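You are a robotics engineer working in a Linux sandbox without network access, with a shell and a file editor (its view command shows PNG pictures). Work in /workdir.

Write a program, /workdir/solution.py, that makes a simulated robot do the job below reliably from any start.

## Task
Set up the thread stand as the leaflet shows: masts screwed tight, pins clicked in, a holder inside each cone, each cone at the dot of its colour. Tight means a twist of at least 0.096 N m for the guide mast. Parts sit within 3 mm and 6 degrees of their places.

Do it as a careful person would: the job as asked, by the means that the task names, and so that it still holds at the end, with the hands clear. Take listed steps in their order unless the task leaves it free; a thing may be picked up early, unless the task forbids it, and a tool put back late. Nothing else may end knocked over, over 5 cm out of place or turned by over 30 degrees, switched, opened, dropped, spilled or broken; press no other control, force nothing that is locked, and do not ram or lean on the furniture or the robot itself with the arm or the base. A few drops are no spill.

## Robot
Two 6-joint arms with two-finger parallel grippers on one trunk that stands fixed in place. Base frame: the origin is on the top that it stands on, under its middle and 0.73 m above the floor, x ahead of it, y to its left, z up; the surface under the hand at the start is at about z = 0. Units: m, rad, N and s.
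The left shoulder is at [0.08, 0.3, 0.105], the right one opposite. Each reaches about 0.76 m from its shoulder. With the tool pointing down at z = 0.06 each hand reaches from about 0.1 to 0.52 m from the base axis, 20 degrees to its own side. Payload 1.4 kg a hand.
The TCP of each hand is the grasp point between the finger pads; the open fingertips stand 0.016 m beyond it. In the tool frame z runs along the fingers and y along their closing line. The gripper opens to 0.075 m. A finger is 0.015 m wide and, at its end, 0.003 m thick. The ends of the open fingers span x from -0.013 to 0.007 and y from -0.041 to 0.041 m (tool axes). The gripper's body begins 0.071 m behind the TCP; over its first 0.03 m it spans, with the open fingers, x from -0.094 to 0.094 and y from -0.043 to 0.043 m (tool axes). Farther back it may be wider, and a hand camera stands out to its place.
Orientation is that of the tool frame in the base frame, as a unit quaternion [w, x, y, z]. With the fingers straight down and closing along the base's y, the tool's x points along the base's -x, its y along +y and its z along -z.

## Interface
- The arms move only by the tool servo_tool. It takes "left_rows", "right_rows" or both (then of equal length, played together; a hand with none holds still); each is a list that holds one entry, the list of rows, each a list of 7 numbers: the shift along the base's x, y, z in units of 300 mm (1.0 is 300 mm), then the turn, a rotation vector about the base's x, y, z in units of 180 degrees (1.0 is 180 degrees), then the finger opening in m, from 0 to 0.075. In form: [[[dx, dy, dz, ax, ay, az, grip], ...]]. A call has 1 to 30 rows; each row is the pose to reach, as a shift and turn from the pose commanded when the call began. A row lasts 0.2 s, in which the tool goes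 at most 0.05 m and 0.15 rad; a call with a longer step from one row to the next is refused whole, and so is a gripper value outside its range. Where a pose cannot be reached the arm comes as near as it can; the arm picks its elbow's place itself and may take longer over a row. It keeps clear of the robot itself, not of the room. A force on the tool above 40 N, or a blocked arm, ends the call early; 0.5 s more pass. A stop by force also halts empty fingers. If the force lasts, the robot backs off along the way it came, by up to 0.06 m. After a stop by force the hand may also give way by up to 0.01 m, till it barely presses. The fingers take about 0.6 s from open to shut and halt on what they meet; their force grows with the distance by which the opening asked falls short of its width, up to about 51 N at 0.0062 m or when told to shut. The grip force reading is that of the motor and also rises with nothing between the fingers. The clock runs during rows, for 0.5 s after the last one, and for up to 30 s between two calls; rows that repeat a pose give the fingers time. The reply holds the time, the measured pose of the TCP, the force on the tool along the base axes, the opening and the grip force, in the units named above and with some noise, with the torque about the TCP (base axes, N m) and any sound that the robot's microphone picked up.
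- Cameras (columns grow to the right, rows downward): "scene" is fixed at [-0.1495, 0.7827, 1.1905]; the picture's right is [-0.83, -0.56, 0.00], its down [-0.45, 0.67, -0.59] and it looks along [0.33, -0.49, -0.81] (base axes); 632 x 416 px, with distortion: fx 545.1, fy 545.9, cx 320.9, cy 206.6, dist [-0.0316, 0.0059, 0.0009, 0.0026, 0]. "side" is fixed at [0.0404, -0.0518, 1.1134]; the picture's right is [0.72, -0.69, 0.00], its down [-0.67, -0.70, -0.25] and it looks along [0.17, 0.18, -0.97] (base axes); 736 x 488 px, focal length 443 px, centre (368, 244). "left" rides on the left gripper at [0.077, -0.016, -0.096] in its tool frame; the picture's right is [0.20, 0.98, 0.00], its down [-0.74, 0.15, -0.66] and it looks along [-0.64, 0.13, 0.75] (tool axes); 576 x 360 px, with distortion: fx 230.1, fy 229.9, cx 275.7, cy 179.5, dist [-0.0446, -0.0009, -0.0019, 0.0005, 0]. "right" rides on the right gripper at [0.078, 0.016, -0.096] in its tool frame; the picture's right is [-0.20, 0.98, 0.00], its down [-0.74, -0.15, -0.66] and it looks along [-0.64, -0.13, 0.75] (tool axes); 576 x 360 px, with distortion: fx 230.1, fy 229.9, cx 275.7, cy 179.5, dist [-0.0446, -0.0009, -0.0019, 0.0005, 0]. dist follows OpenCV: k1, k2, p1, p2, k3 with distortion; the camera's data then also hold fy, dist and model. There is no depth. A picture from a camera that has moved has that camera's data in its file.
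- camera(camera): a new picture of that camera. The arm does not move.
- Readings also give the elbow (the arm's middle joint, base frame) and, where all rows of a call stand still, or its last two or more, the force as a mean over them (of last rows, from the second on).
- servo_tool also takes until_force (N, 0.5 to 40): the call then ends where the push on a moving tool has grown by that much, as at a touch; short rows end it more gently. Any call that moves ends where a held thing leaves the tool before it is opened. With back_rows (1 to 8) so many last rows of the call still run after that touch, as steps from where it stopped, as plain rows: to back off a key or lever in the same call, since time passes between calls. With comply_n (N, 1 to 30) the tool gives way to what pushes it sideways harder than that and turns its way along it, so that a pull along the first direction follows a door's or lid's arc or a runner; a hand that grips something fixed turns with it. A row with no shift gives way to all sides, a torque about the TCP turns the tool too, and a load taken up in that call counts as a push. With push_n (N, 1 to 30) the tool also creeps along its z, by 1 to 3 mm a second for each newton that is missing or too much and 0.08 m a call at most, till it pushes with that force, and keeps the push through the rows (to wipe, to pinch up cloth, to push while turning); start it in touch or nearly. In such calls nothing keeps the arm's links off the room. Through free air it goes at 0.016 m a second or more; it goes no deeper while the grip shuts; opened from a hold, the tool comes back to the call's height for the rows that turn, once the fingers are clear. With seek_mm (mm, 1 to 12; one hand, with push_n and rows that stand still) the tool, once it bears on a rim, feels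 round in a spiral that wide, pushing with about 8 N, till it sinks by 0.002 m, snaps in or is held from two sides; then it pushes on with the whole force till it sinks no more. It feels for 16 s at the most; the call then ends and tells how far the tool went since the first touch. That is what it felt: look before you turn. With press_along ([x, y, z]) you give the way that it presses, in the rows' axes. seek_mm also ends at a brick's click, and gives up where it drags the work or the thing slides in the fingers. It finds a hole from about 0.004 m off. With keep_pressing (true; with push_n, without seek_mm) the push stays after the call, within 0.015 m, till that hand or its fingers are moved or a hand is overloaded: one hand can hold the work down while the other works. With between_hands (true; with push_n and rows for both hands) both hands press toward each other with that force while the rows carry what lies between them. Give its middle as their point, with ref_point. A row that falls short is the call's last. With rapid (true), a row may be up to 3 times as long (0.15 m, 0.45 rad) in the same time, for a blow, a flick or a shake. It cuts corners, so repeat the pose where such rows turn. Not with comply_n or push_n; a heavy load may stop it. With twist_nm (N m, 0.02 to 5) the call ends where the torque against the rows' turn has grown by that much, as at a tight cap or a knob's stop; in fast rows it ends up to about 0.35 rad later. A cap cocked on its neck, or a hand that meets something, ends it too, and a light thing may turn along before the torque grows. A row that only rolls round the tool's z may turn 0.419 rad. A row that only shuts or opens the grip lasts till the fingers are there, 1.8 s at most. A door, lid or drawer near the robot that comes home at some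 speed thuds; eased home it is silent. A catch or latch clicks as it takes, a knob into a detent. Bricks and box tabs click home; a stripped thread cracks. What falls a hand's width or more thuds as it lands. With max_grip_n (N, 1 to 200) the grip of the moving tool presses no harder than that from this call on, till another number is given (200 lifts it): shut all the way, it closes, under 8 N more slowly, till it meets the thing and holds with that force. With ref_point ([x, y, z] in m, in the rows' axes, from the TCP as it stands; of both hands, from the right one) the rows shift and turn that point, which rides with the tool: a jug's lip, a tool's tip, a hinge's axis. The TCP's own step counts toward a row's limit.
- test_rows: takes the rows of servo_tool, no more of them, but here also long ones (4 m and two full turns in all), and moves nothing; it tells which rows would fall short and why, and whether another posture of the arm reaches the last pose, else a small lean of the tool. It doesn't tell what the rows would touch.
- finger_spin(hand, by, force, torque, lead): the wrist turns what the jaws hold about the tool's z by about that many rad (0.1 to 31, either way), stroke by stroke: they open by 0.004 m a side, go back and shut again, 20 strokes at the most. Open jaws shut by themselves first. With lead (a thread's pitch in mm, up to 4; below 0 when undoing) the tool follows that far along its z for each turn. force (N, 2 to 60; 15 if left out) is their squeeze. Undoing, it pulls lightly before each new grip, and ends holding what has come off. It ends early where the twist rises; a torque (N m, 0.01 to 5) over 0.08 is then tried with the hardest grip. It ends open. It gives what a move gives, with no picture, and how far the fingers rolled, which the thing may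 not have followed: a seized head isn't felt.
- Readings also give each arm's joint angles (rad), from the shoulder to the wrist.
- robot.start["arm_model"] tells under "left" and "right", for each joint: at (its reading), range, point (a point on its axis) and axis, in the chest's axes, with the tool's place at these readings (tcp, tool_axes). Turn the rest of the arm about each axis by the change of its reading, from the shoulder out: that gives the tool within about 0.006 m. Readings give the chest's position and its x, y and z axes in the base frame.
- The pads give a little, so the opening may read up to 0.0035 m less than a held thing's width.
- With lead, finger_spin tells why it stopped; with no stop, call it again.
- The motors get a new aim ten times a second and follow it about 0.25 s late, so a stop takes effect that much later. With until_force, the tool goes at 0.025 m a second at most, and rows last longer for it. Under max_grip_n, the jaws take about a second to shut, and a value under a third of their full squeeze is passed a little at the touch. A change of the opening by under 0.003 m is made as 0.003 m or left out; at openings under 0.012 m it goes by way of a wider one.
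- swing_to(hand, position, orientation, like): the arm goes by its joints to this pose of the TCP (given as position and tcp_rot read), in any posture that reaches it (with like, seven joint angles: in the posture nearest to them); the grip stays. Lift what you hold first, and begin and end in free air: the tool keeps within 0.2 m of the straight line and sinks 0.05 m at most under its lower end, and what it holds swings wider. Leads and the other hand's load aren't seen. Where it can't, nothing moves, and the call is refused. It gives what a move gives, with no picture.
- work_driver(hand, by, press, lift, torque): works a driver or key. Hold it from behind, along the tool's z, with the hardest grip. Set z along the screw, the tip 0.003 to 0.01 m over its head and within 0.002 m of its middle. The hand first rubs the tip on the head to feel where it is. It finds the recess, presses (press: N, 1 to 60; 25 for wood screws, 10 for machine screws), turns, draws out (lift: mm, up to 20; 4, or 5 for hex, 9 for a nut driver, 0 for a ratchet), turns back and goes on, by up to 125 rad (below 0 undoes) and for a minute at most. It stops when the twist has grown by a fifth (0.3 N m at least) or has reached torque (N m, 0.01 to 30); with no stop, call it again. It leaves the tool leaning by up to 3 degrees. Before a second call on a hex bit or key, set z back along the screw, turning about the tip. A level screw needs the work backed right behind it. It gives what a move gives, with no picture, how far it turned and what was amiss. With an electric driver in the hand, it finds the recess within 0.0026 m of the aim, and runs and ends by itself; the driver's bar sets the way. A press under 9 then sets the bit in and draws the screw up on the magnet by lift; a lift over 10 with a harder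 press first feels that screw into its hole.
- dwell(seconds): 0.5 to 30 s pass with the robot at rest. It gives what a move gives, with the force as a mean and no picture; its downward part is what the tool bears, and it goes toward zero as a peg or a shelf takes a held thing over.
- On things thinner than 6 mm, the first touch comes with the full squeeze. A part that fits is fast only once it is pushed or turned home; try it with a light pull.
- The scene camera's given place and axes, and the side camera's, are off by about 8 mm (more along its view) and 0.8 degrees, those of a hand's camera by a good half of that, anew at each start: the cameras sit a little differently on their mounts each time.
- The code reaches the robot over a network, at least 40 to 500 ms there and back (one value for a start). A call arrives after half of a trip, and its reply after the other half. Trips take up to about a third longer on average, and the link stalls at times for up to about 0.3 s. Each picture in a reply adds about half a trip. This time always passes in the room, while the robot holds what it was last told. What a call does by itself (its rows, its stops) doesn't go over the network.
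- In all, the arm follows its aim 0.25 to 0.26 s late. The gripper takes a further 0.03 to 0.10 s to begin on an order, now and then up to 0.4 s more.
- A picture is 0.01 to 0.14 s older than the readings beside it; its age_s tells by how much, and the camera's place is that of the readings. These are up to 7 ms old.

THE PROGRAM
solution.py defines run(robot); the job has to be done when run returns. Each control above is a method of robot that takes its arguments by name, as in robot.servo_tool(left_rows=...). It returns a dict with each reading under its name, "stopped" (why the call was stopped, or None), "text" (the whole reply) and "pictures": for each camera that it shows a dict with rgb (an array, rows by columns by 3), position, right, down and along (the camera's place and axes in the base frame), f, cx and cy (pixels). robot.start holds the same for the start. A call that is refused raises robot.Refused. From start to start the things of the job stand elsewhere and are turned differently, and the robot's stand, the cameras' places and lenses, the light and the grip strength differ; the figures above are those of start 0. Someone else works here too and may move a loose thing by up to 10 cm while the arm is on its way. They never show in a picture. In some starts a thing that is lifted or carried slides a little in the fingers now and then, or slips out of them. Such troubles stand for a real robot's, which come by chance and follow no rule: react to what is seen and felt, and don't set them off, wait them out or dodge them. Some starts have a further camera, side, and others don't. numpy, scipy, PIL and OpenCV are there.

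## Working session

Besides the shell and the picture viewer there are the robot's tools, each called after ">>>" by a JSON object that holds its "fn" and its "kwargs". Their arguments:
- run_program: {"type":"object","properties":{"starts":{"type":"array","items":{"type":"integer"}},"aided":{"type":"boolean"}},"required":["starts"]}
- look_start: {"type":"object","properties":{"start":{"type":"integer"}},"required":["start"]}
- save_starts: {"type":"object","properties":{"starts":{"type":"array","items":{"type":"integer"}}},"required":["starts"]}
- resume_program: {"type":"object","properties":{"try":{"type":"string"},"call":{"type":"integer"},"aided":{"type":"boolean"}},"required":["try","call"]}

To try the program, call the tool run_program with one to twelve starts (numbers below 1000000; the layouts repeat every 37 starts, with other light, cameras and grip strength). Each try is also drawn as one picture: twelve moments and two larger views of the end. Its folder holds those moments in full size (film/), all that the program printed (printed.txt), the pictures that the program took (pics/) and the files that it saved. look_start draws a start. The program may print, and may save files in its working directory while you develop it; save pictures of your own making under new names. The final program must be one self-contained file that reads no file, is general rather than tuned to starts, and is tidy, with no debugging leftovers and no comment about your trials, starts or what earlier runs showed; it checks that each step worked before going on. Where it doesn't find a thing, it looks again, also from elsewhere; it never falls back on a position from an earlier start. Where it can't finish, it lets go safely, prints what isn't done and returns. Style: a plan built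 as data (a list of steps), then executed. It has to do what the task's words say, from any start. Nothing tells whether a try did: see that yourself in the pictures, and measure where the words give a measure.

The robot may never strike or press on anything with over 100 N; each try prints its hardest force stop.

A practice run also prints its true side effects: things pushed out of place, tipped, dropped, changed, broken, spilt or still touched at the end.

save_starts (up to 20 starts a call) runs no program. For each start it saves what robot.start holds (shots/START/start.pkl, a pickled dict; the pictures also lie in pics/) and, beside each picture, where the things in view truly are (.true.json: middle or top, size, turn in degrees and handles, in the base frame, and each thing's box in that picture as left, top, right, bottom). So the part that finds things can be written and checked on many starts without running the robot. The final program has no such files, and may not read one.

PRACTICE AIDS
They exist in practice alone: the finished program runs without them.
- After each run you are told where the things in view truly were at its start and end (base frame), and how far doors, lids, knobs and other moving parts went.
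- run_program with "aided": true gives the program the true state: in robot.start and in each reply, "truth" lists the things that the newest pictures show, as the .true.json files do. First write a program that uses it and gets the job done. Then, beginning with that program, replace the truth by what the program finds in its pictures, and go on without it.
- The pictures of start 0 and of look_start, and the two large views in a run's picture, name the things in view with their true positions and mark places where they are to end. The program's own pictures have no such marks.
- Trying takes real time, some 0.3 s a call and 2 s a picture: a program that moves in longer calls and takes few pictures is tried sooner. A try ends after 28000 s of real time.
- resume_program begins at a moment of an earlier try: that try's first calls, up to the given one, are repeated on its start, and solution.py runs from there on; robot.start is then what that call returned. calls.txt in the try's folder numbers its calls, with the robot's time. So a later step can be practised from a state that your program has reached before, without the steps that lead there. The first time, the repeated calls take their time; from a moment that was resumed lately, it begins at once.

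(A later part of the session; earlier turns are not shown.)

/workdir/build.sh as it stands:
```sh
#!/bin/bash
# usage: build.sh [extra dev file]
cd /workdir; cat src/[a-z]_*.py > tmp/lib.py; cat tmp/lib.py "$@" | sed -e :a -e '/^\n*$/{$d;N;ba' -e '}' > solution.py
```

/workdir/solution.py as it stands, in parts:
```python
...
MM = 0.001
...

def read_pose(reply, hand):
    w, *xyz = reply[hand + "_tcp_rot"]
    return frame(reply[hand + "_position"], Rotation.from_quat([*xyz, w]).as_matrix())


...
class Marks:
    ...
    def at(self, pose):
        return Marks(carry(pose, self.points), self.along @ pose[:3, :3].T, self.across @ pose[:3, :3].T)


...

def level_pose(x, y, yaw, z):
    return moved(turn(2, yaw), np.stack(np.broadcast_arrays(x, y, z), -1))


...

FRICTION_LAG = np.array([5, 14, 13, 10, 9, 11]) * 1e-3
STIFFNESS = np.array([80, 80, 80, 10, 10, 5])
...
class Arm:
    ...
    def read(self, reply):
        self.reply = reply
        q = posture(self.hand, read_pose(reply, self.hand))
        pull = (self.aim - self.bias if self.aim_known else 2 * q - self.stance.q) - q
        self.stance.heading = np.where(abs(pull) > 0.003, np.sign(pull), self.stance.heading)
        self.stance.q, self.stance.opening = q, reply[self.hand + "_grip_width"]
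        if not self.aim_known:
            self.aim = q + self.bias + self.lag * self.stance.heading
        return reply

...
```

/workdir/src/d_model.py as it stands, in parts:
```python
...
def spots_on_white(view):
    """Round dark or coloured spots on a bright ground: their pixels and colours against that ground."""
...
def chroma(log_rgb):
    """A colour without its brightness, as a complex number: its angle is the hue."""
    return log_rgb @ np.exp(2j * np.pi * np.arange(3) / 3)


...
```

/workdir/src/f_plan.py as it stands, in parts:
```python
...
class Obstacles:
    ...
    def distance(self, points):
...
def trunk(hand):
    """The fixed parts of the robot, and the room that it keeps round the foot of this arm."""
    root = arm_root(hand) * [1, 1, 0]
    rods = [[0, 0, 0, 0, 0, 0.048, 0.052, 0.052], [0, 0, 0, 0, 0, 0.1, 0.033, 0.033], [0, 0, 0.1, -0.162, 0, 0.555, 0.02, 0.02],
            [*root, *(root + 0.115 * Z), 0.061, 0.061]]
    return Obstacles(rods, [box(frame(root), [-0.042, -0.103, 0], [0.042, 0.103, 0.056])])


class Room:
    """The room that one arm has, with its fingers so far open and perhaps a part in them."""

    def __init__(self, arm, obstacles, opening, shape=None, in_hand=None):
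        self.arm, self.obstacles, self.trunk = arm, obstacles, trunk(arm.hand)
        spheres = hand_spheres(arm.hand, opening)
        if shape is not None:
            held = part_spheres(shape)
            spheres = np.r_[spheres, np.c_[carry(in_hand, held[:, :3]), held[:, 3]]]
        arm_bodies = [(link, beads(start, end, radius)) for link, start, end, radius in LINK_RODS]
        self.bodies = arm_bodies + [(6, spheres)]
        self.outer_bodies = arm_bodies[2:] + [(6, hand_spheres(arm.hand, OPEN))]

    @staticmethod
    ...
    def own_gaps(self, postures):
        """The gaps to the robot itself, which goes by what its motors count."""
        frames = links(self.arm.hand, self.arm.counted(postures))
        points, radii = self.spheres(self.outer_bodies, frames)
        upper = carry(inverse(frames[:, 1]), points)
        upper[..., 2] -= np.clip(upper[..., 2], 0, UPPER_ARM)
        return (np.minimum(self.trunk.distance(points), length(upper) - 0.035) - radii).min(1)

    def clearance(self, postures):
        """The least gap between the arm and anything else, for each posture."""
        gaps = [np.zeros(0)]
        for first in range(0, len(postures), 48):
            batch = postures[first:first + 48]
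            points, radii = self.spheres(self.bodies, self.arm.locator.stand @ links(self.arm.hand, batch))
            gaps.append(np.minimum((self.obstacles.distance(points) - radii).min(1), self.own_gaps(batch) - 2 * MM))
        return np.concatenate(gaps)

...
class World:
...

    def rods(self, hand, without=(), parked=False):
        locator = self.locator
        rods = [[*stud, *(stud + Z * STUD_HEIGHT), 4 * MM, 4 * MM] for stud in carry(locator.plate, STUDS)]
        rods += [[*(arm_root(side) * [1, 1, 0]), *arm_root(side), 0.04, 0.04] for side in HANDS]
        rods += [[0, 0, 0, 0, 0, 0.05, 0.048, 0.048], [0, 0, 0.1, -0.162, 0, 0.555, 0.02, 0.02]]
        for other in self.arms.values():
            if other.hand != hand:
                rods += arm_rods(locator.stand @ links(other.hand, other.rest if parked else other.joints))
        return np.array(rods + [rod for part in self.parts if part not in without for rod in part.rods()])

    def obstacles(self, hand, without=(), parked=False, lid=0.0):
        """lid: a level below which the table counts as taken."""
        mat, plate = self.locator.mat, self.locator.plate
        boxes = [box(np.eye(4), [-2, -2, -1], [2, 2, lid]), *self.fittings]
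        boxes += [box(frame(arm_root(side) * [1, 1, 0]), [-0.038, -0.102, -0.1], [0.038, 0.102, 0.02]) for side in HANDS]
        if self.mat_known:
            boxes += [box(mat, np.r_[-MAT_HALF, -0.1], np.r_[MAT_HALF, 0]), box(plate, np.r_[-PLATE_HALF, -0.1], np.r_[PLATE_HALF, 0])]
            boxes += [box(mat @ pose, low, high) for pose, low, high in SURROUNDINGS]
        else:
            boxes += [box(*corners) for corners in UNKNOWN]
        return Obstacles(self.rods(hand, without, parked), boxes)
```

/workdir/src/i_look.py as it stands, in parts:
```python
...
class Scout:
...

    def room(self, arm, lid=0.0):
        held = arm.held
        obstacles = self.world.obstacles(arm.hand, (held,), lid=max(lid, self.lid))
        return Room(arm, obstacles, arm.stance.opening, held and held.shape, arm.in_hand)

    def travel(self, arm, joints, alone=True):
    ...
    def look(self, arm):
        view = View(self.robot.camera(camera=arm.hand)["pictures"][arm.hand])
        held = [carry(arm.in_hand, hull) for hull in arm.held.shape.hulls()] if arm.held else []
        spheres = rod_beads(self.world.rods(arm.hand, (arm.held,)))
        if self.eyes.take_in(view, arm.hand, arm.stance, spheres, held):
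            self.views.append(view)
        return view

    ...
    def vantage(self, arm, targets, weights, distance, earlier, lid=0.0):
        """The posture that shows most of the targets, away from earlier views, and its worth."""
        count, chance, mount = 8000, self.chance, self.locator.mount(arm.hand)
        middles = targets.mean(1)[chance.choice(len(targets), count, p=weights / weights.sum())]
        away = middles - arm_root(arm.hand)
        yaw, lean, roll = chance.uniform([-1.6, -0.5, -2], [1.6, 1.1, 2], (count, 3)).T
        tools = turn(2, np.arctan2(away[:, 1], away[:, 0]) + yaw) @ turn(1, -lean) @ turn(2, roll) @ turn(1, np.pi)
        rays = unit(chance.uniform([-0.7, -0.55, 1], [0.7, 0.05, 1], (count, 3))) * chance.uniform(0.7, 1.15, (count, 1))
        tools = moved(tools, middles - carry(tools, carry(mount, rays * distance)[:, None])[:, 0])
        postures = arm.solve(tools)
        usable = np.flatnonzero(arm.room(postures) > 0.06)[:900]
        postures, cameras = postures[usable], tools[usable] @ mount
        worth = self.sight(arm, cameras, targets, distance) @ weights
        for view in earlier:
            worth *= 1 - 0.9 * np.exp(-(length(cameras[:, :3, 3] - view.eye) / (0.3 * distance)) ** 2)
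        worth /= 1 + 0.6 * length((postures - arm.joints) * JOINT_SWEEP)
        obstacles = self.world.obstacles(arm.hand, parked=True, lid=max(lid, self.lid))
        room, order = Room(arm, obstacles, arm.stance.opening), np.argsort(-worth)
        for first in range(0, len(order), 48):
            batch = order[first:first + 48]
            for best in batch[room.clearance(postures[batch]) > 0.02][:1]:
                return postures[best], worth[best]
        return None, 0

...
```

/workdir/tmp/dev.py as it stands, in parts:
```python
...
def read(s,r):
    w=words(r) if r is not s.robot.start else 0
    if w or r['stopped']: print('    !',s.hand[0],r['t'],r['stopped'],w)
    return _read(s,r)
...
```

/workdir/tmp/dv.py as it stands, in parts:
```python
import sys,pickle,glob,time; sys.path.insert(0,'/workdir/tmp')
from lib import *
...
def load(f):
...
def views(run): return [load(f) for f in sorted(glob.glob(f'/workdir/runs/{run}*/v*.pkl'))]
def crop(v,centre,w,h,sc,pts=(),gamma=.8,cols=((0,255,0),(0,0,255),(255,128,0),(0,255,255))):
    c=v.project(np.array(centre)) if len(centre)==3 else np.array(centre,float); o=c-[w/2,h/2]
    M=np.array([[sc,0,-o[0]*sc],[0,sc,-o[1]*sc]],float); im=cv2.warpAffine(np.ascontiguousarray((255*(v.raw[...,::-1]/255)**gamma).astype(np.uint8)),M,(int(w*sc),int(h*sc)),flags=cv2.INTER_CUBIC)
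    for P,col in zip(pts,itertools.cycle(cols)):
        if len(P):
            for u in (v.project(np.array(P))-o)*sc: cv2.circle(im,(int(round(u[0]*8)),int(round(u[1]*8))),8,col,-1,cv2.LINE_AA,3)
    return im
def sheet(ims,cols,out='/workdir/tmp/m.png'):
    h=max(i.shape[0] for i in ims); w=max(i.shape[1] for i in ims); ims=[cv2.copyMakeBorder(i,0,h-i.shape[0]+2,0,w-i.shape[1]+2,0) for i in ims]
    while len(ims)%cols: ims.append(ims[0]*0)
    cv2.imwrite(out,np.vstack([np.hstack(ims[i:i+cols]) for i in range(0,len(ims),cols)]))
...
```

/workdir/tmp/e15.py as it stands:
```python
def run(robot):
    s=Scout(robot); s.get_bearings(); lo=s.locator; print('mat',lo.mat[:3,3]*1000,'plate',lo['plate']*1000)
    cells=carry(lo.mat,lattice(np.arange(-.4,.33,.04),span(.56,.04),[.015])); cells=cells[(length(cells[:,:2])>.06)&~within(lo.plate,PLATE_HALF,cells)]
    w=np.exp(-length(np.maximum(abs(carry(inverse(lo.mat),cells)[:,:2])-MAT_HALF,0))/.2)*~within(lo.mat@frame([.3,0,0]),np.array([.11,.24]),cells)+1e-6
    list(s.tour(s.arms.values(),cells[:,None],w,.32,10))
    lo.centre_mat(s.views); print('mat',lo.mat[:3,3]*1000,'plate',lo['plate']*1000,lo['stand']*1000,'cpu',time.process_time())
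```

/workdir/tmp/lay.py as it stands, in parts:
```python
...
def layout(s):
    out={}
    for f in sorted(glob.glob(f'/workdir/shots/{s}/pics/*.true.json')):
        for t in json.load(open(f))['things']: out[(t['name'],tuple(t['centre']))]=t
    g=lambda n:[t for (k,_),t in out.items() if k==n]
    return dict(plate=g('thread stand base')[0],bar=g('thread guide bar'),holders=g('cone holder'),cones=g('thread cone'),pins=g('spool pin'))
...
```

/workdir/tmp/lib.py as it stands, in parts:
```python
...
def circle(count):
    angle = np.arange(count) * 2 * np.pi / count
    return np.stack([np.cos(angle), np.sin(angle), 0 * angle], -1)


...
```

>>> {"fn": "run_program", "kwargs": {"starts": [0,3,8,19]}}

```text
start 0: the program crashed; ended at 5 s after 4 calls; force stops 0; side effects: none; picture: runs/027_start0/film.png
truly, at the start (base frame, m): thread stand base middle [0.24, 0.04, 0.025], turned -90.0 degrees; cone holder middle [0.165, -0.173, 0.023], turned -15.0 degrees; thread cone middle [0.399, 0.301, 0.052], turned 44.0 degrees; cone holder middle [0.183, -0.247, 0.023], turned 14.0 degrees; thread cone middle [0.246, 0.478, 0.052], turned 127.0 degrees; cone holder middle [0.121, -0.381, 0.018], turned 44.0 degrees; thread cone middle [0.2, 0.312, 0.052], turned -166.0 degrees; cone holder middle [0.25, -0.235, 0.023], turned 149.0 degrees; thread cone middle [0.53, 0.403, 0.02], turned -81.0 degrees; cone holder middle [0.277, -0.291, 0.023], turned -81.0 degrees; thread cone middle [0.313, 0.329, 0.052], turned 144.0 degrees; thread guide bar middle [0.36, 0.04, 0.021], turned -90.0 degrees; spool pin middle [0.39, -0.185, 0.043], turned -90.0 degrees; spool pin middle [0.39, -0.23, 0.043], turned -90.0 degrees; spool pin middle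 [0.39, -0.275, 0.043], turned -90.0 degrees; spool pin middle [0.39, -0.32, 0.043], turned -90.0 degrees
truly, at the end (base frame, m): thread stand base middle [0.24, 0.04, 0.025], turned -90.0 degrees; cone holder middle [0.165, -0.173, 0.023], turned -15.0 degrees; thread cone middle [0.399, 0.301, 0.052], turned 44.0 degrees; cone holder middle [0.183, -0.247, 0.023], turned 14.0 degrees; thread cone middle [0.246, 0.478, 0.052], turned 127.0 degrees; cone holder middle [0.121, -0.381, 0.018], turned 44.0 degrees; thread cone middle [0.2, 0.312, 0.052], turned -166.0 degrees; cone holder middle [0.25, -0.235, 0.023], turned 149.0 degrees; thread cone middle [0.53, 0.403, 0.02], turned -81.0 degrees; cone holder middle [0.277, -0.291, 0.023], turned -81.0 degrees; thread cone middle [0.313, 0.329, 0.052], turned 144.0 degrees; thread guide bar middle [0.36, 0.04, 0.021], turned -90.0 degrees; spool pin middle [0.39, -0.185, 0.043], turned -90.0 degrees; spool pin middle [0.39, -0.23, 0.043], turned -90.0 degrees; spool pin middle [0.39, -0.275, 0.043], turned -90.0 degrees; spool pin middle [0.39, -0.32, 0.043], turned -90.0 degrees
Traceback (most recent call last):
  File "solution.py", line 1379, in run
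    s=Scout(robot); s.get_bearings(); lo=s.locator; print('mat',lo.mat[:3,3]*1000,'plate',lo['plate']*1000)
                    ~~~~~~~~~~~~~~^^
  File "solution.py", line 1349, in get_bearings
    raise Trouble(f"the {arm.hand} hand's camera does not find the base plate")
<run_path>.Trouble: the left hand's camera does not find the base plate

start 3: the program crashed; ended at 8 s after 4 calls; force stops 0; side effects: none; picture: runs/027_start3/film.png
truly, at the start (base frame, m): thread stand base middle [0.29, -0.21, 0.025], turned -90.0 degrees; cone holder middle [0.052, -0.423, 0.014], turned 63.0 degrees; thread cone middle [0.436, 0.046, 0.052], turned 22.0 degrees; cone holder middle [0.249, -0.545, 0.023], turned 25.0 degrees; thread cone middle [0.186, 0.128, 0.052], turned -156.0 degrees; cone holder middle [0.046, -0.525, 0.014], turned 157.0 degrees; thread cone middle [0.238, 0.035, 0.052], turned 18.0 degrees; cone holder middle [0.336, -0.471, 0.023], turned -117.0 degrees; thread cone middle [0.439, 0.216, 0.052], turned 47.0 degrees; cone holder middle [0.322, -0.553, 0.023], turned 76.0 degrees; thread cone middle [0.333, 0.085, 0.052], turned 76.0 degrees; thread guide bar middle [0.41, -0.21, 0.021], turned -90.0 degrees; spool pin middle [0.44, -0.435, 0.043], turned -90.0 degrees; spool pin middle [0.44, -0.48, 0.043], turned -90.0 degrees; spool pin middle [0.44, -0.525, 0.043], turned -90.0 degrees; spool pin middle [0.44, -0.57, 0.043], turned -90.0 degrees
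truly, at the end (base frame, m): thread stand base middle [0.29, -0.21, 0.025], turned -90.0 degrees; cone holder middle [0.052, -0.423, 0.014], turned 63.0 degrees; thread cone middle [0.436, 0.046, 0.052], turned 22.0 degrees; cone holder middle [0.249, -0.545, 0.023], turned 25.0 degrees; thread cone middle [0.186, 0.128, 0.052], turned -156.0 degrees; cone holder middle [0.046, -0.525, 0.014], turned 157.0 degrees; thread cone middle [0.238, 0.035, 0.052], turned 18.0 degrees; cone holder middle [0.336, -0.471, 0.023], turned -117.0 degrees; thread cone middle [0.439, 0.216, 0.052], turned 47.0 degrees; cone holder middle [0.322, -0.553, 0.023], turned 76.0 degrees; thread cone middle [0.333, 0.085, 0.052], turned 76.0 degrees; thread guide bar middle [0.41, -0.21, 0.021], turned -90.0 degrees; spool pin middle [0.44, -0.435, 0.043], turned -90.0 degrees; spool pin middle [0.44, -0.48, 0.043], turned -90.0 degrees; spool pin middle [0.44, -0.525, 0.043], turned -90.0 degrees; spool pin middle [0.44, -0.57, 0.043], turned -90.0 degrees
Traceback (most recent call last):
  File "solution.py", line 1379, in run
    s=Scout(robot); s.get_bearings(); lo=s.locator; print('mat',lo.mat[:3,3]*1000,'plate',lo['plate']*1000)
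                    ~~~~~~~~~~~~~~^^
  File "solution.py", line 1349, in get_bearings
    raise Trouble(f"the {arm.hand} hand's camera does not find the base plate")
<run_path>.Trouble: the left hand's camera does not find the base plate

start 8: the program crashed; ended at 8 s after 4 calls; force stops 0; side effects: none; picture: runs/027_start8/film.png
truly, at the start (base frame, m): thread stand base middle [0.258, 0.257, 0.025], turned 92.0 degrees; cone holder middle [0.091, -0.111, 0.014], turned 73.0 degrees; thread cone middle [0.456, 0.412, 0.052], turned 2.0 degrees; cone holder middle [0.24, -0.125, 0.023], turned -90.0 degrees; thread cone middle [0.236, 0.575, 0.052], turned -15.0 degrees; cone holder middle [0.198, -0.223, 0.023], turned -155.0 degrees; thread cone middle [0.272, 0.494, 0.052], turned 76.0 degrees; cone holder middle [0.313, -0.066, 0.023], turned -58.0 degrees; thread cone middle [0.408, 0.696, 0.02], turned 7.0 degrees; cone holder middle [0.314, -0.195, 0.023], turned 31.0 degrees; thread cone middle [0.354, 0.547, 0.052], turned -50.0 degrees; thread guide bar middle [0.41, 0.19, 0.021], turned -90.0 degrees; spool pin middle [0.44, -0.035, 0.043], turned -90.0 degrees; spool pin middle [0.44, -0.08, 0.043], turned -90.0 degrees; spool pin middle [0.44, -0.125, 0.043], turned -90.0 degrees; spool pin middle [0.44, -0.17, 0.043], turned -90.0 degrees
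truly, at the end (base frame, m): thread stand base middle [0.258, 0.257, 0.025], turned 92.0 degrees; cone holder middle [0.091, -0.111, 0.014], turned 73.0 degrees; thread cone middle [0.456, 0.412, 0.052], turned 2.0 degrees; cone holder middle [0.24, -0.125, 0.023], turned -90.0 degrees; thread cone middle [0.236, 0.575, 0.052], turned -15.0 degrees; cone holder middle [0.198, -0.223, 0.023], turned -155.0 degrees; thread cone middle [0.272, 0.494, 0.052], turned 76.0 degrees; cone holder middle [0.313, -0.066, 0.023], turned -58.0 degrees; thread cone middle [0.408, 0.696, 0.02], turned 7.0 degrees; cone holder middle [0.314, -0.195, 0.023], turned 31.0 degrees; thread cone middle [0.354, 0.547, 0.052], turned -50.0 degrees; thread guide bar middle [0.41, 0.19, 0.021], turned -90.0 degrees; spool pin middle [0.44, -0.035, 0.043], turned -90.0 degrees; spool pin middle [0.44, -0.08, 0.043], turned -90.0 degrees; spool pin middle [0.44, -0.125, 0.043], turned -90.0 degrees; spool pin middle [0.44, -0.17, 0.043], turned -90.0 degrees
Traceback (most recent call last):
  File "solution.py", line 1379, in run
    s=Scout(robot); s.get_bearings(); lo=s.locator; print('mat',lo.mat[:3,3]*1000,'plate',lo['plate']*1000)
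                    ~~~~~~~~~~~~~~^^
  File "solution.py", line 1349, in get_bearings
    raise Trouble(f"the {arm.hand} hand's camera does not find the base plate")
<run_path>.Trouble: the left hand's camera does not find the base plate

start 19: the program crashed; ended at 6 s after 4 calls; force stops 0; side effects: none; picture: runs/027_start19/film.png
truly, at the start (base frame, m): thread stand base middle [0.24, 0.14, 0.025], turned -90.0 degrees; cone holder middle [0.042, -0.102, 0.014], turned 10.0 degrees; thread cone middle [0.357, 0.412, 0.052], turned 145.0 degrees; cone holder middle [0.165, -0.169, 0.023], turned -20.0 degrees; thread cone middle [0.19, 0.642, 0.02], turned -12.0 degrees; cone holder middle [-0.036, -0.134, 0.014], turned 166.0 degrees; thread cone middle [0.213, 0.42, 0.052], turned -148.0 degrees; cone holder middle [0.278, -0.119, 0.023], turned 32.0 degrees; thread cone middle [0.448, 0.529, 0.052], turned 178.0 degrees; cone holder middle [0.268, -0.201, 0.023], turned 54.0 degrees; thread cone middle [0.333, 0.505, 0.052], turned -114.0 degrees; thread guide bar middle [0.36, 0.14, 0.021], turned -90.0 degrees; spool pin middle [0.39, -0.085, 0.043], turned -90.0 degrees; spool pin middle [0.39, -0.13, 0.043], turned -90.0 degrees; spool pin middle [0.39, -0.175, 0.043], turned -90.0 degrees; spool pin middle [0.39, -0.22, 0.043], turned -90.0 degrees
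truly, at the end (base frame, m): thread stand base middle [0.24, 0.14, 0.025], turned -90.0 degrees; cone holder middle [0.042, -0.102, 0.014], turned 10.0 degrees; thread cone middle [0.357, 0.412, 0.052], turned 145.0 degrees; cone holder middle [0.165, -0.169, 0.023], turned -20.0 degrees; thread cone middle [0.19, 0.642, 0.02], turned -12.0 degrees; cone holder middle [-0.036, -0.134, 0.014], turned 166.0 degrees; thread cone middle [0.213, 0.42, 0.052], turned -148.0 degrees; cone holder middle [0.278, -0.119, 0.023], turned 32.0 degrees; thread cone middle [0.448, 0.529, 0.052], turned 178.0 degrees; cone holder middle [0.268, -0.201, 0.023], turned 54.0 degrees; thread cone middle [0.333, 0.505, 0.052], turned -114.0 degrees; thread guide bar middle [0.36, 0.14, 0.021], turned -90.0 degrees; spool pin middle [0.39, -0.085, 0.043], turned -90.0 degrees; spool pin middle [0.39, -0.13, 0.043], turned -90.0 degrees; spool pin middle [0.39, -0.175, 0.043], turned -90.0 degrees; spool pin middle [0.39, -0.22, 0.043], turned -90.0 degrees
Traceback (most recent call last):
  File "solution.py", line 1379, in run
    s=Scout(robot); s.get_bearings(); lo=s.locator; print('mat',lo.mat[:3,3]*1000,'plate',lo['plate']*1000)
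                    ~~~~~~~~~~~~~~^^
  File "solution.py", line 1349, in get_bearings
    raise Trouble(f"the {arm.hand} hand's camera does not find the base plate")
<run_path>.Trouble: the left hand's camera does not find the base plate
```

```bash
cd /workdir && python3 - <<'E'
def sub(f,a,b):
    s=open(f).read(); assert s.count(a)>=1,(f,a); open(f,'w').write(s.replace(a,b))
f='src/f_plan.py'
sub(f,'''    def __init__(self, arm, obstacles, opening, shape=None, in_hand=None):
        self.arm, self.obstacles, self.trunk = arm, obstacles, trunk(arm.hand)
''','''    def __init__(self, arm, obstacles, opening, shape=None, in_hand=None, lid=0.0):
        self.arm, self.obstacles, self.trunk, self.lid = arm, obstacles, trunk(arm.hand), lid
''')
sub(f,'''    """The room that one arm has, with its fingers so far open and perhaps a part in them."""
''','''    """The room that one arm has, with its fingers so far open and perhaps a part in them.

    The hand is to stay above the level lid.
    """
''')
sub(f,'''            gaps.append(np.minimum((self.obstacles.distance(points) - radii).min(1), self.own_gaps(batch) - 2 * MM))
''','''            over = (points[..., 2] - radii)[:, len(self.bodies[0][1]):].min(1) - self.lid
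            gaps.append(np.min([(self.obstacles.distance(points) - radii).min(1), self.own_gaps(batch) - 2 * MM, over], 0))
''')
sub(f,'''parked=False, lid=0.0):
        """lid: a level below which the table counts as taken."""
''','''parked=False):
''')
sub(f,'[2, 2, lid]','[2, 2, 0]')
f='src/i_look.py'
sub(f,'''    def room(self, arm, lid=0.0):
        held = arm.held
        obstacles = self.world.obstacles(arm.hand, (held,), lid=max(lid, self.lid))
        return Room(arm, obstacles, arm.stance.opening, held and held.shape, arm.in_hand)
''','''    def room(self, arm):
        held = arm.held
        return Room(arm, self.world.obstacles(arm.hand, (held,)), arm.stance.opening, held and held.shape, arm.in_hand, self.lid)
''')
sub(f,'''        obstacles = self.world.obstacles(arm.hand, parked=True, lid=max(lid, self.lid))
        room, order = Room(arm, obstacles, arm.stance.opening), np.argsort(-worth)
''','''        room = Room(arm, self.world.obstacles(arm.hand, parked=True), arm.stance.opening, lid=max(lid, self.lid))
        order = np.argsort(-worth)
''')
E
cat > tmp/dry.py <<'E'
# kinematic dry run of solution.py on true layouts: python3 dry.py start...
import sys,os,pickle,runpy,numpy as np,time
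sys.path.insert(0,'/workdir/tmp'); import lay
from scipy.spatial.transform import Rotation
os.makedirs('/tmp/dry',exist_ok=True); os.chdir('/tmp/dry')
G=runpy.run_path('/workdir/solution.py'); G=G['run'].__globals__
class R:
    class Refused(Exception): pass
    def __init__(s,n):
        s.st=pickle.load(open(f'/workdir/shots/{n}/start.pkl','rb')); s.T={h:G['read_pose'](s.st,h) for h in('left','right')}; s.g={h:.075 for h in s.T}; s.t=0; s.n=0; s.start=s.reply()
    def reply(s):
        r=dict(s.st,stopped=None,text='t:',t=s.t); s.n+=1
        for h,T in s.T.items():
            x=Rotation.from_matrix(T[:3,:3]).as_quat(); r[h+'_position']=T[:3,3].tolist(); r[h+'_tcp_rot']=[x[3],*x[:3]]; r[h+'_grip_width']=s.g[h]
        return r
    def servo_tool(s,**k):
        for h in s.T:
            if h+'_rows' in k: r=np.array(k[h+'_rows'][0]); s.T[h]=G['nudge'](s.T[h],r[-1,:6]*([.3]*3+[np.pi]*3)); s.g[h]=r[-1,6]; s.t+=.2*len(r)+.7
        return s.reply()
    def swing_to(s,hand,position,orientation,like): return s.reply()
    def dwell(s,**k): return s.reply()
    def camera(s,camera): return dict(pictures=s.st['pictures'])
def take_in(s,view,hand,stance,*a):
    lo=s.locator; p=L['plate']; b=L['bar'][0]; lo.state[lo.at['plate']]=[*p['centre'][:2],np.radians(p['yaw']+90)]
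    lo.mat=G['level_pose'](*b['centre'][:2],np.radians(b['yaw']+90),.009)@G['frame']([-.06,0,0]); s.whites[hand]=np.ones(3)
    view.pose=lo.camera(hand,stance); view.plate_seen=view.plate_met=view.mat_seen=view.mat_met=0; return True
G['Eyes'].take_in=take_in; G['Locator'].centre_mat=lambda *a:0; G['FRICTION_LAG']*=1e-3
for n in sys.argv[1:]:
    L=lay.layout(int(n)); t=time.time(); r=R(int(n)); G['run'](r); print('start',n,'calls',r.n,'t',round(r.t),'cpu',round(time.time()-t))
E
./build.sh tmp/dev.py tmp/e15.py; python3 tmp/dry.py 0
```

```text
  v0 l t8 eye [146 147 301] doubt 356>354.3 plate 0/0 mat 0/0 
  v1 l t11 eye [ 60  18 290] doubt 355>354.6 plate 0/0 mat 0/0 
  v2 l t15 eye [ 69 239 273] doubt 358>358.1 plate 0/0 mat 0/0 
  v3 l t20 eye [335  88 297] doubt 357>356.8 plate 0/0 mat 0/0 
  v4 l t29 eye [ 167 -152  286] doubt 358>358.4 plate 0/0 mat 0/0 
  v5 r t38 eye [  67 -184  298] doubt 358>358.4 plate 0/0 mat 0/0 
  v6 r t40 eye [ 138 -117  303] doubt 355>355.1 plate 0/0 mat 0/0 
  v7 r t43 eye [ 44  16 308] doubt 355>355.2 plate 0/0 mat 0/0 
  v8 r t45 eye [198 118 385] doubt 356>355.7 plate 0/0 mat 0/0 
  v9 r t54 eye [335 -91 321] doubt 358>358.1 plate 0/0 mat 0/0 
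mat [300.  40.   9.] plate [240.  40.   0.]
  v10 l t70 eye [363 168 306] doubt 360>359.6 plate 0/0 mat 0/0 
  v11 r t79 eye [ 352 -269  322] doubt 366>365.8 plate 0/0 mat 0/0 
  v12 r t85 eye [ 197 -133  288] doubt 356>355.7 plate 0/0 mat 0/0 
  v13 l t95 eye [255 328 331] doubt 363>362.8 plate 0/0 mat 0/0 
  v14 r t107 eye [ 89  19 335] doubt 354>354.4 plate 0/0 mat 0/0 
  v15 r t109 eye [-19 -50 347] doubt 358>357.7 plate 0/0 mat 0/0 
  v16 l t122 eye [140 531 356] doubt 379>378.8 plate 0/0 mat 0/0 
  v17 r t131 eye [ 181 -434  291] doubt 374>374.4 plate 0/0 mat 0/0 
  v18 l t142 eye [358 300 284] doubt 364>364.4 plate 0/0 mat 0/0 
  v19 l t147 eye [240 110 281] doubt 354>354.2 plate 0/0 mat 0/0 
mat [300.  40.   9.] plate [240.  40.   0.] [0. 0. 0. 0. 0. 0.] cpu 6.563062199
start 0 calls 39 t 147 cpu 4
```

>>> {"fn": "run_program", "kwargs": {"starts": [0,8,19]}}

```text
start 0: the program ran to its end; ended at 170 s after 69 calls; force stops 0; side effects: none; picture: runs/028_start0/film.png
truly, at the start (base frame, m): thread stand base middle [0.24, 0.04, 0.025], turned -90.0 degrees; cone holder middle [0.165, -0.173, 0.023], turned -15.0 degrees; thread cone middle [0.399, 0.301, 0.052], turned 44.0 degrees; cone holder middle [0.183, -0.247, 0.023], turned 14.0 degrees; thread cone middle [0.246, 0.478, 0.052], turned 127.0 degrees; cone holder middle [0.121, -0.381, 0.018], turned 44.0 degrees; thread cone middle [0.2, 0.312, 0.052], turned -166.0 degrees; cone holder middle [0.25, -0.235, 0.023], turned 149.0 degrees; thread cone middle [0.53, 0.403, 0.02], turned -81.0 degrees; cone holder middle [0.277, -0.291, 0.023], turned -81.0 degrees; thread cone middle [0.313, 0.329, 0.052], turned 144.0 degrees; thread guide bar middle [0.36,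 0.04, 0.021], turned -90.0 degrees; spool pin middle [0.39, -0.185, 0.043], turned -90.0 degrees; spool pin middle [0.39, -0.23, 0.043], turned -90.0 degrees; spool pin middle [0.39, -0.275, 0.043], turned -90.0 degrees; spool pin middle [0.39, -0.32, 0.043], turned -90.0 degrees
truly, at the end (base frame, m): thread stand base middle [0.24, 0.04, 0.025], turned -90.0 degrees; cone holder middle [0.165, -0.173, 0.023], turned -15.0 degrees; thread cone middle [0.399, 0.301, 0.052], turned 44.0 degrees; cone holder middle [0.183, -0.247, 0.023], turned 14.0 degrees; thread cone middle [0.246, 0.478, 0.052], turned 127.0 degrees; cone holder middle [0.121, -0.381, 0.018], turned 44.0 degrees; thread cone middle [0.2, 0.312, 0.052], turned -166.0 degrees; cone holder middle [0.25, -0.235, 0.023], turned 149.0 degrees; thread cone middle [0.53, 0.403, 0.02], turned -81.0 degrees; cone holder middle [0.277, -0.291, 0.023], turned -81.0 degrees; thread cone middle [0.313, 0.329, 0.052], turned 144.0 degrees; thread guide bar middle [0.36, 0.04, 0.021], turned -90.0 degrees; spool pin middle [0.39, -0.185, 0.043], turned -90.0 degrees; spool pin middle [0.39, -0.23, 0.043], turned -90.0 degrees; spool pin middle [0.39, -0.275, 0.043], turned -90.0 degrees; spool pin middle [0.39, -0.32, 0.043], turned -90.0 degrees
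  v0 l t10 eye [147 148 299] doubt 356>356.0 plate 0/0 mat 0/0 UNPOSED
  v1 l t13 eye [ 51  19 325] doubt 352>352.4 plate 0/0 mat 0/0 UNPOSED
  v2 l t17 eye [ -39 -107  259] doubt 355>354.7 plate 0/0 mat 0/0 UNPOSED
  v3 l t20 eye [ 117 -123  285] doubt 356>356.3 plate 0/0 mat 0/0 UNPOSED
  v4 l t24 eye [ 12 226 266] doubt 357>356.6 plate 0/0 mat 0/0 UNPOSED
  v5 l t28 eye [ 114 -108  416] doubt 356>356.2 plate 0/0 mat 0/0 UNPOSED
  v6 l t31 eye [178   9 440] doubt 357>10.1 plate 256/256 mat 0/0 
  v7 l t33 eye [108  79 302] doubt 18>3.5 plate 238/238 mat 97/141 
  v8 l t36 eye [158 -24 327] doubt 7>3.4 plate 250/250 mat 135/174 
  v9 l t39 eye [  47 -122  302] doubt 10>5.2 plate 226/227 mat 88/103 
  v10 l t47 eye [308 236 322] doubt 9>4.1 plate 218/218 mat 83/100 
  v11 r t56 eye [  83 -149  309] doubt 55>4.5 plate 214/214 mat 125/156 
  v12 r t58 eye [176 -45 328] doubt 9>4.2 plate 222/222 mat 112/164 
  v13 r t62 eye [109 139 317] doubt 8>3.9 plate 233/233 mat 102/137 
  v14 r t68 eye [ 212 -235  297] doubt 10>4.4 plate 255/265 mat 43/97 
  v15 r t72 eye [355  44 319] doubt 6>3.7 plate 198/202 mat 100/154 
mat [314.9  37.    9. ] plate [254.9  37.8 -11.2]
  v16 l t88 eye [364 330 320] doubt 7>5.1 plate 0/0 mat 169/177 
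  v17 r t97 eye [ 415 -237  316] doubt 5>4.5 plate 0/0 mat 102/113 
  v18 r t102 eye [184  75 314] doubt 4>2.8 plate 186/188 mat 141/213 
  v19 r t106 eye [ 303 -152  342] doubt 4>3.7 plate 8/8 mat 218/259 
  v20 l t115 eye [227 279 340] doubt 5>4.2 plate 54/54 mat 187/210 
  v21 r t123 eye [ 257 -300  320] doubt 4>3.8 plate 0/0 mat 95/115 
  v22 l t133 eye [ 84 450 338] doubt 5>4.8 plate 0/0 mat 60/81 
  v23 r t148 eye [ 39  24 311] doubt 3>2.9 plate 117/117 mat 41/55 
  v24 r t155 eye [ 170 -126  305] doubt 3>3.2 plate 75/75 mat 45/51 
  v25 l t170 eye [487 279 347] doubt 4>4.4 plate 0/4 mat 177/190 
mat [314.9  37.    9. ] plate [255.1  37.9 -11.4] [ 2.4 -0.8 -3.6  2.5 -8.5  3.2] cpu 7.147738637

start 8: the program ran to its end; ended at 155 s after 55 calls; force stops 0; side effects: none; picture: runs/028_start8/film.png
truly, at the start (base frame, m): thread stand base middle [0.258, 0.257, 0.025], turned 92.0 degrees; cone holder middle [0.091, -0.111, 0.014], turned 73.0 degrees; thread cone middle [0.456, 0.412, 0.052], turned 2.0 degrees; cone holder middle [0.24, -0.125, 0.023], turned -90.0 degrees; thread cone middle [0.236, 0.575, 0.052], turned -15.0 degrees; cone holder middle [0.198, -0.223, 0.023], turned -155.0 degrees; thread cone middle [0.272, 0.494, 0.052], turned 76.0 degrees; cone holder middle [0.313, -0.066, 0.023], turned -58.0 degrees; thread cone middle [0.408, 0.696, 0.02], turned 7.0 degrees; cone holder middle [0.314, -0.195, 0.023], turned 31.0 degrees; thread cone middle [0.354, 0.547, 0.052], turned -50.0 degrees; thread guide bar middle [0.41, 0.19, 0.021], turned -90.0 degrees; spool pin middle [0.44, -0.035, 0.043], turned -90.0 degrees; spool pin middle [0.44, -0.08, 0.043], turned -90.0 degrees; spool pin middle [0.44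, -0.125, 0.043], turned -90.0 degrees; spool pin middle [0.44, -0.17, 0.043], turned -90.0 degrees
truly, at the end (base frame, m): thread stand base middle [0.258, 0.257, 0.025], turned 92.0 degrees; cone holder middle [0.091, -0.111, 0.014], turned 73.0 degrees; thread cone middle [0.456, 0.412, 0.052], turned 2.0 degrees; cone holder middle [0.24, -0.125, 0.023], turned -90.0 degrees; thread cone middle [0.236, 0.575, 0.052], turned -15.0 degrees; cone holder middle [0.198, -0.223, 0.023], turned -155.0 degrees; thread cone middle [0.272, 0.494, 0.052], turned 76.0 degrees; cone holder middle [0.313, -0.066, 0.023], turned -58.0 degrees; thread cone middle [0.408, 0.696, 0.02], turned 7.0 degrees; cone holder middle [0.314, -0.195, 0.023], turned 31.0 degrees; thread cone middle [0.354, 0.547, 0.052], turned -50.0 degrees; thread guide bar middle [0.41, 0.19, 0.021], turned -90.0 degrees; spool pin middle [0.44, -0.035, 0.043], turned -90.0 degrees; spool pin middle [0.44, -0.08, 0.043], turned -90.0 degrees; spool pin middle [0.44, -0.125, 0.043], turned -90.0 degrees; spool pin middle [0.44, -0.17, 0.043], turned -90.0 degrees
  v0 l t17 eye [147 147 294] doubt 356>4.6 plate 269/269 mat 182/224 
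  v1 l t21 eye [ 22 206 262] doubt 18>4.9 plate 250/250 mat 42/59 
  v2 l t25 eye [101  51 309] doubt 17>5.7 plate 191/191 mat 87/100 
  v3 l t30 eye [283 167 328] doubt 8>4.2 plate 267/267 mat 131/153 
  v4 l t36 eye [ 62 430 291] doubt 10>5.2 plate 66/67 mat 84/93 
  v5 r t46 eye [241 109 286] doubt 63>4.2 plate 177/177 mat 172/176 
  v6 r t55 eye [269  51 308] doubt 30>4.1 plate 288/288 mat 105/127 
  v7 r t64 eye [ 37 162 332] doubt 10>4.5 plate 230/230 mat 2/11 
  v8 r t68 eye [ 90  53 257] doubt 4>3.0 plate 247/247 mat 168/195 
  v9 r t73 eye [329 -72 258] doubt 5>3.3 plate 163/163 mat 86/112 
mat [347.2  85.8   9. ] plate [  257.5   253.6 -3112.1]
  v10 r t85 eye [182 -47 300] doubt 5>4.1 plate 0/0 mat 221/245 
  v11 l t93 eye [257 376 350] doubt 5>4.0 plate 93/93 mat 113/119 
    ! r 99.2 stopped in row 11 (right hand): the arm was blocked; the commanded pose is now the measured one ['the right forearm leant on something, up to 21 N', 'stops so far: 1', 'stopped in row 11 (right hand): the arm was blocked; the commanded pose is now the measured one']
    ! r 100.4 None ['stops so far: 1']
    ! r 103.0 None ['stops so far: 1']
  v12 r t103 eye [ 290 -270  338] doubt 5>5.1 plate 0/0 mat 50/75 
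    ! r 110.2 None ['stops so far: 1']
  v13 r t110 eye [174 206 320] doubt 3>2.9 plate 185/185 mat 156/183 
    ! r 115.5 None ['stops so far: 1']
  v14 r t116 eye [-16 -84 329] doubt 4>4.2 plate 21/21 mat 36/38 
    ! r 122.2 None ['stops so far: 1']
    ! l 126.2 None ['stops so far: 1']
  v15 l t126 eye [420 385 328] doubt 5>3.9 plate 30/30 mat 167/182 
    ! l 130.9 None ['stops so far: 1']
    ! r 134.3 None ['stops so far: 1']
  v16 r t134 eye [ 175 -278  280] doubt 4>3.7 plate 12/12 mat 147/156 
    ! r 141.2 None ['stops so far: 1']
  v17 r t141 eye [390 -26 317] doubt 3>2.8 plate 153/153 mat 254/268 
    ! r 148.7 None ['stops so far: 1']
    ! r 149.7 None ['stops so far: 1']
    ! l 154.8 None ['stops so far: 1']
  v18 l t155 eye [113 502 315] doubt 4>4.1 plate 54/54 mat 56/60 
mat [348.4 185.8   9. ] plate [  257.5   253.6 -3112.1] [  7.2   1.5  -4.3   6.1 -14.  -22.4] cpu 6.129641777

start 19: the program ran to its end; ended at 170 s after 64 calls; force stops 0; side effects: none; picture: runs/028_start19/film.png
truly, at the start (base frame, m): thread stand base middle [0.24, 0.14, 0.025], turned -90.0 degrees; cone holder middle [0.042, -0.102, 0.014], turned 10.0 degrees; thread cone middle [0.357, 0.412, 0.052], turned 145.0 degrees; cone holder middle [0.165, -0.169, 0.023], turned -20.0 degrees; thread cone middle [0.19, 0.642, 0.02], turned -12.0 degrees; cone holder middle [-0.036, -0.134, 0.014], turned 166.0 degrees; thread cone middle [0.213, 0.42, 0.052], turned -148.0 degrees; cone holder middle [0.278, -0.119, 0.023], turned 32.0 degrees; thread cone middle [0.448, 0.529, 0.052], turned 178.0 degrees; cone holder middle [0.268, -0.201, 0.023], turned 54.0 degrees; thread cone middle [0.333, 0.505, 0.052], turned -114.0 degrees; thread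 guide bar middle [0.36, 0.14, 0.021], turned -90.0 degrees; spool pin middle [0.39, -0.085, 0.043], turned -90.0 degrees; spool pin middle [0.39, -0.13, 0.043], turned -90.0 degrees; spool pin middle [0.39, -0.175, 0.043], turned -90.0 degrees; spool pin middle [0.39, -0.22, 0.043], turned -90.0 degrees
truly, at the end (base frame, m): thread stand base middle [0.24, 0.14, 0.025], turned -90.0 degrees; cone holder middle [0.042, -0.102, 0.014], turned 10.0 degrees; thread cone middle [0.357, 0.412, 0.052], turned 145.0 degrees; cone holder middle [0.165, -0.169, 0.023], turned -20.0 degrees; thread cone middle [0.19, 0.642, 0.02], turned -12.0 degrees; cone holder middle [-0.036, -0.134, 0.014], turned 166.0 degrees; thread cone middle [0.213, 0.42, 0.052], turned -148.0 degrees; cone holder middle [0.278, -0.119, 0.023], turned 32.0 degrees; thread cone middle [0.448, 0.529, 0.052], turned 178.0 degrees; cone holder middle [0.268, -0.201, 0.023], turned 54.0 degrees; thread cone middle [0.333, 0.505, 0.052], turned -114.0 degrees; thread guide bar middle [0.36, 0.14, 0.021], turned -90.0 degrees; spool pin middle [0.39, -0.085, 0.043], turned -90.0 degrees; spool pin middle [0.39, -0.13, 0.043], turned -90.0 degrees; spool pin middle [0.39, -0.175, 0.043], turned -90.0 degrees; spool pin middle [0.39, -0.22, 0.043], turned -90.0 degrees
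  v0 l t11 eye [149 148 298] doubt 356>356.1 plate 0/0 mat 0/0 UNPOSED
  v1 l t15 eye [ 69 -36 269] doubt 353>353.0 plate 0/0 mat 0/0 UNPOSED
  v2 l t18 eye [ 23  56 410] doubt 353>352.8 plate 0/0 mat 0/0 UNPOSED
  v3 l t23 eye [  -3 -153  316] doubt 356>356.1 plate 0/0 mat 0/0 UNPOSED
  v4 l t28 eye [  8 225 267] doubt 356>2.9 plate 273/274 mat 10/41 
  v5 l t32 eye [ 70 233 271] doubt 14>2.8 plate 246/246 mat 83/107 
  v6 l t35 eye [115  96 316] doubt 9>3.6 plate 270/270 mat 132/157 
  v7 l t40 eye [199 370 319] doubt 11>4.3 plate 140/140 mat 131/143 
  v8 l t44 eye [321 203 321] doubt 6>4.0 plate 174/174 mat 74/89 
  v9 r t55 eye [162 -14 292] doubt 56>3.4 plate 243/243 mat 95/109 
  v10 r t57 eye [105 -29 306] doubt 6>3.7 plate 249/249 mat 59/85 
  v11 r t61 eye [105 171 293] doubt 16>3.2 plate 223/229 mat 118/145 
  v12 r t72 eye [404  -7 304] doubt 11>3.9 plate 242/251 mat 177/191 
  v13 r t81 eye [205 114 334] doubt 5>2.8 plate 296/297 mat 167/200 
mat [306.   92.3   9. ] plate [246.  142.3   0.5]
  v14 l t94 eye [176 450 313] doubt 5>3.6 plate 48/48 mat 224/233 
  v15 r t104 eye [ 263 -182  294] doubt 5>4.4 plate 0/0 mat 49/111 
  v16 r t109 eye [  98 -119  269] doubt 4>2.6 plate 124/124 mat 189/209 
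  v17 r t112 eye [220  37 311] doubt 3>2.4 plate 92/92 mat 264/295 
  v18 l t123 eye [ 28 540 341] doubt 5>5.1 plate 0/0 mat 21/40 
  v19 l t130 eye [234 231 319] doubt 4>2.6 plate 91/91 mat 257/267 
  v20 l t135 eye [423 273 327] doubt 4>3.6 plate 65/65 mat 193/196 
  v21 r t144 eye [ 255 -309  241] doubt 3>3.4 plate 11/11 mat 40/74 
  v22 r t150 eye [ -88 -102  333] doubt 4>3.9 plate 79/80 mat 15/17 
  v23 l t169 eye [-47  94 330] doubt 3>2.9 plate 155/155 mat 54/55 
mat [306.  142.3   9. ] plate [246.1 142.4   0.9] [  9.4   2.5   0.5   0.6 -14.   12.8] cpu 6.853229948
```

```bash
cd /workdir/tmp && cat > p0.py <<'E'
from dv import *
V=views('028_start0')[:6]+views('028_start19')[:3]
ims=[]
for v in V:
    im=crop(v,(288,180),576,360,.85); px,t=spots_on_white(v)
    for p,c in zip(px,chroma(t)): cv2.circle(im,tuple(np.round(p*.85).astype(int).tolist()),7,(0,0,255) if abs(c)>.35 else (255,0,0),1)
    ims.append(im)
sheet(ims,3)
E
python3 p0.py
```

```text
(no output)
```

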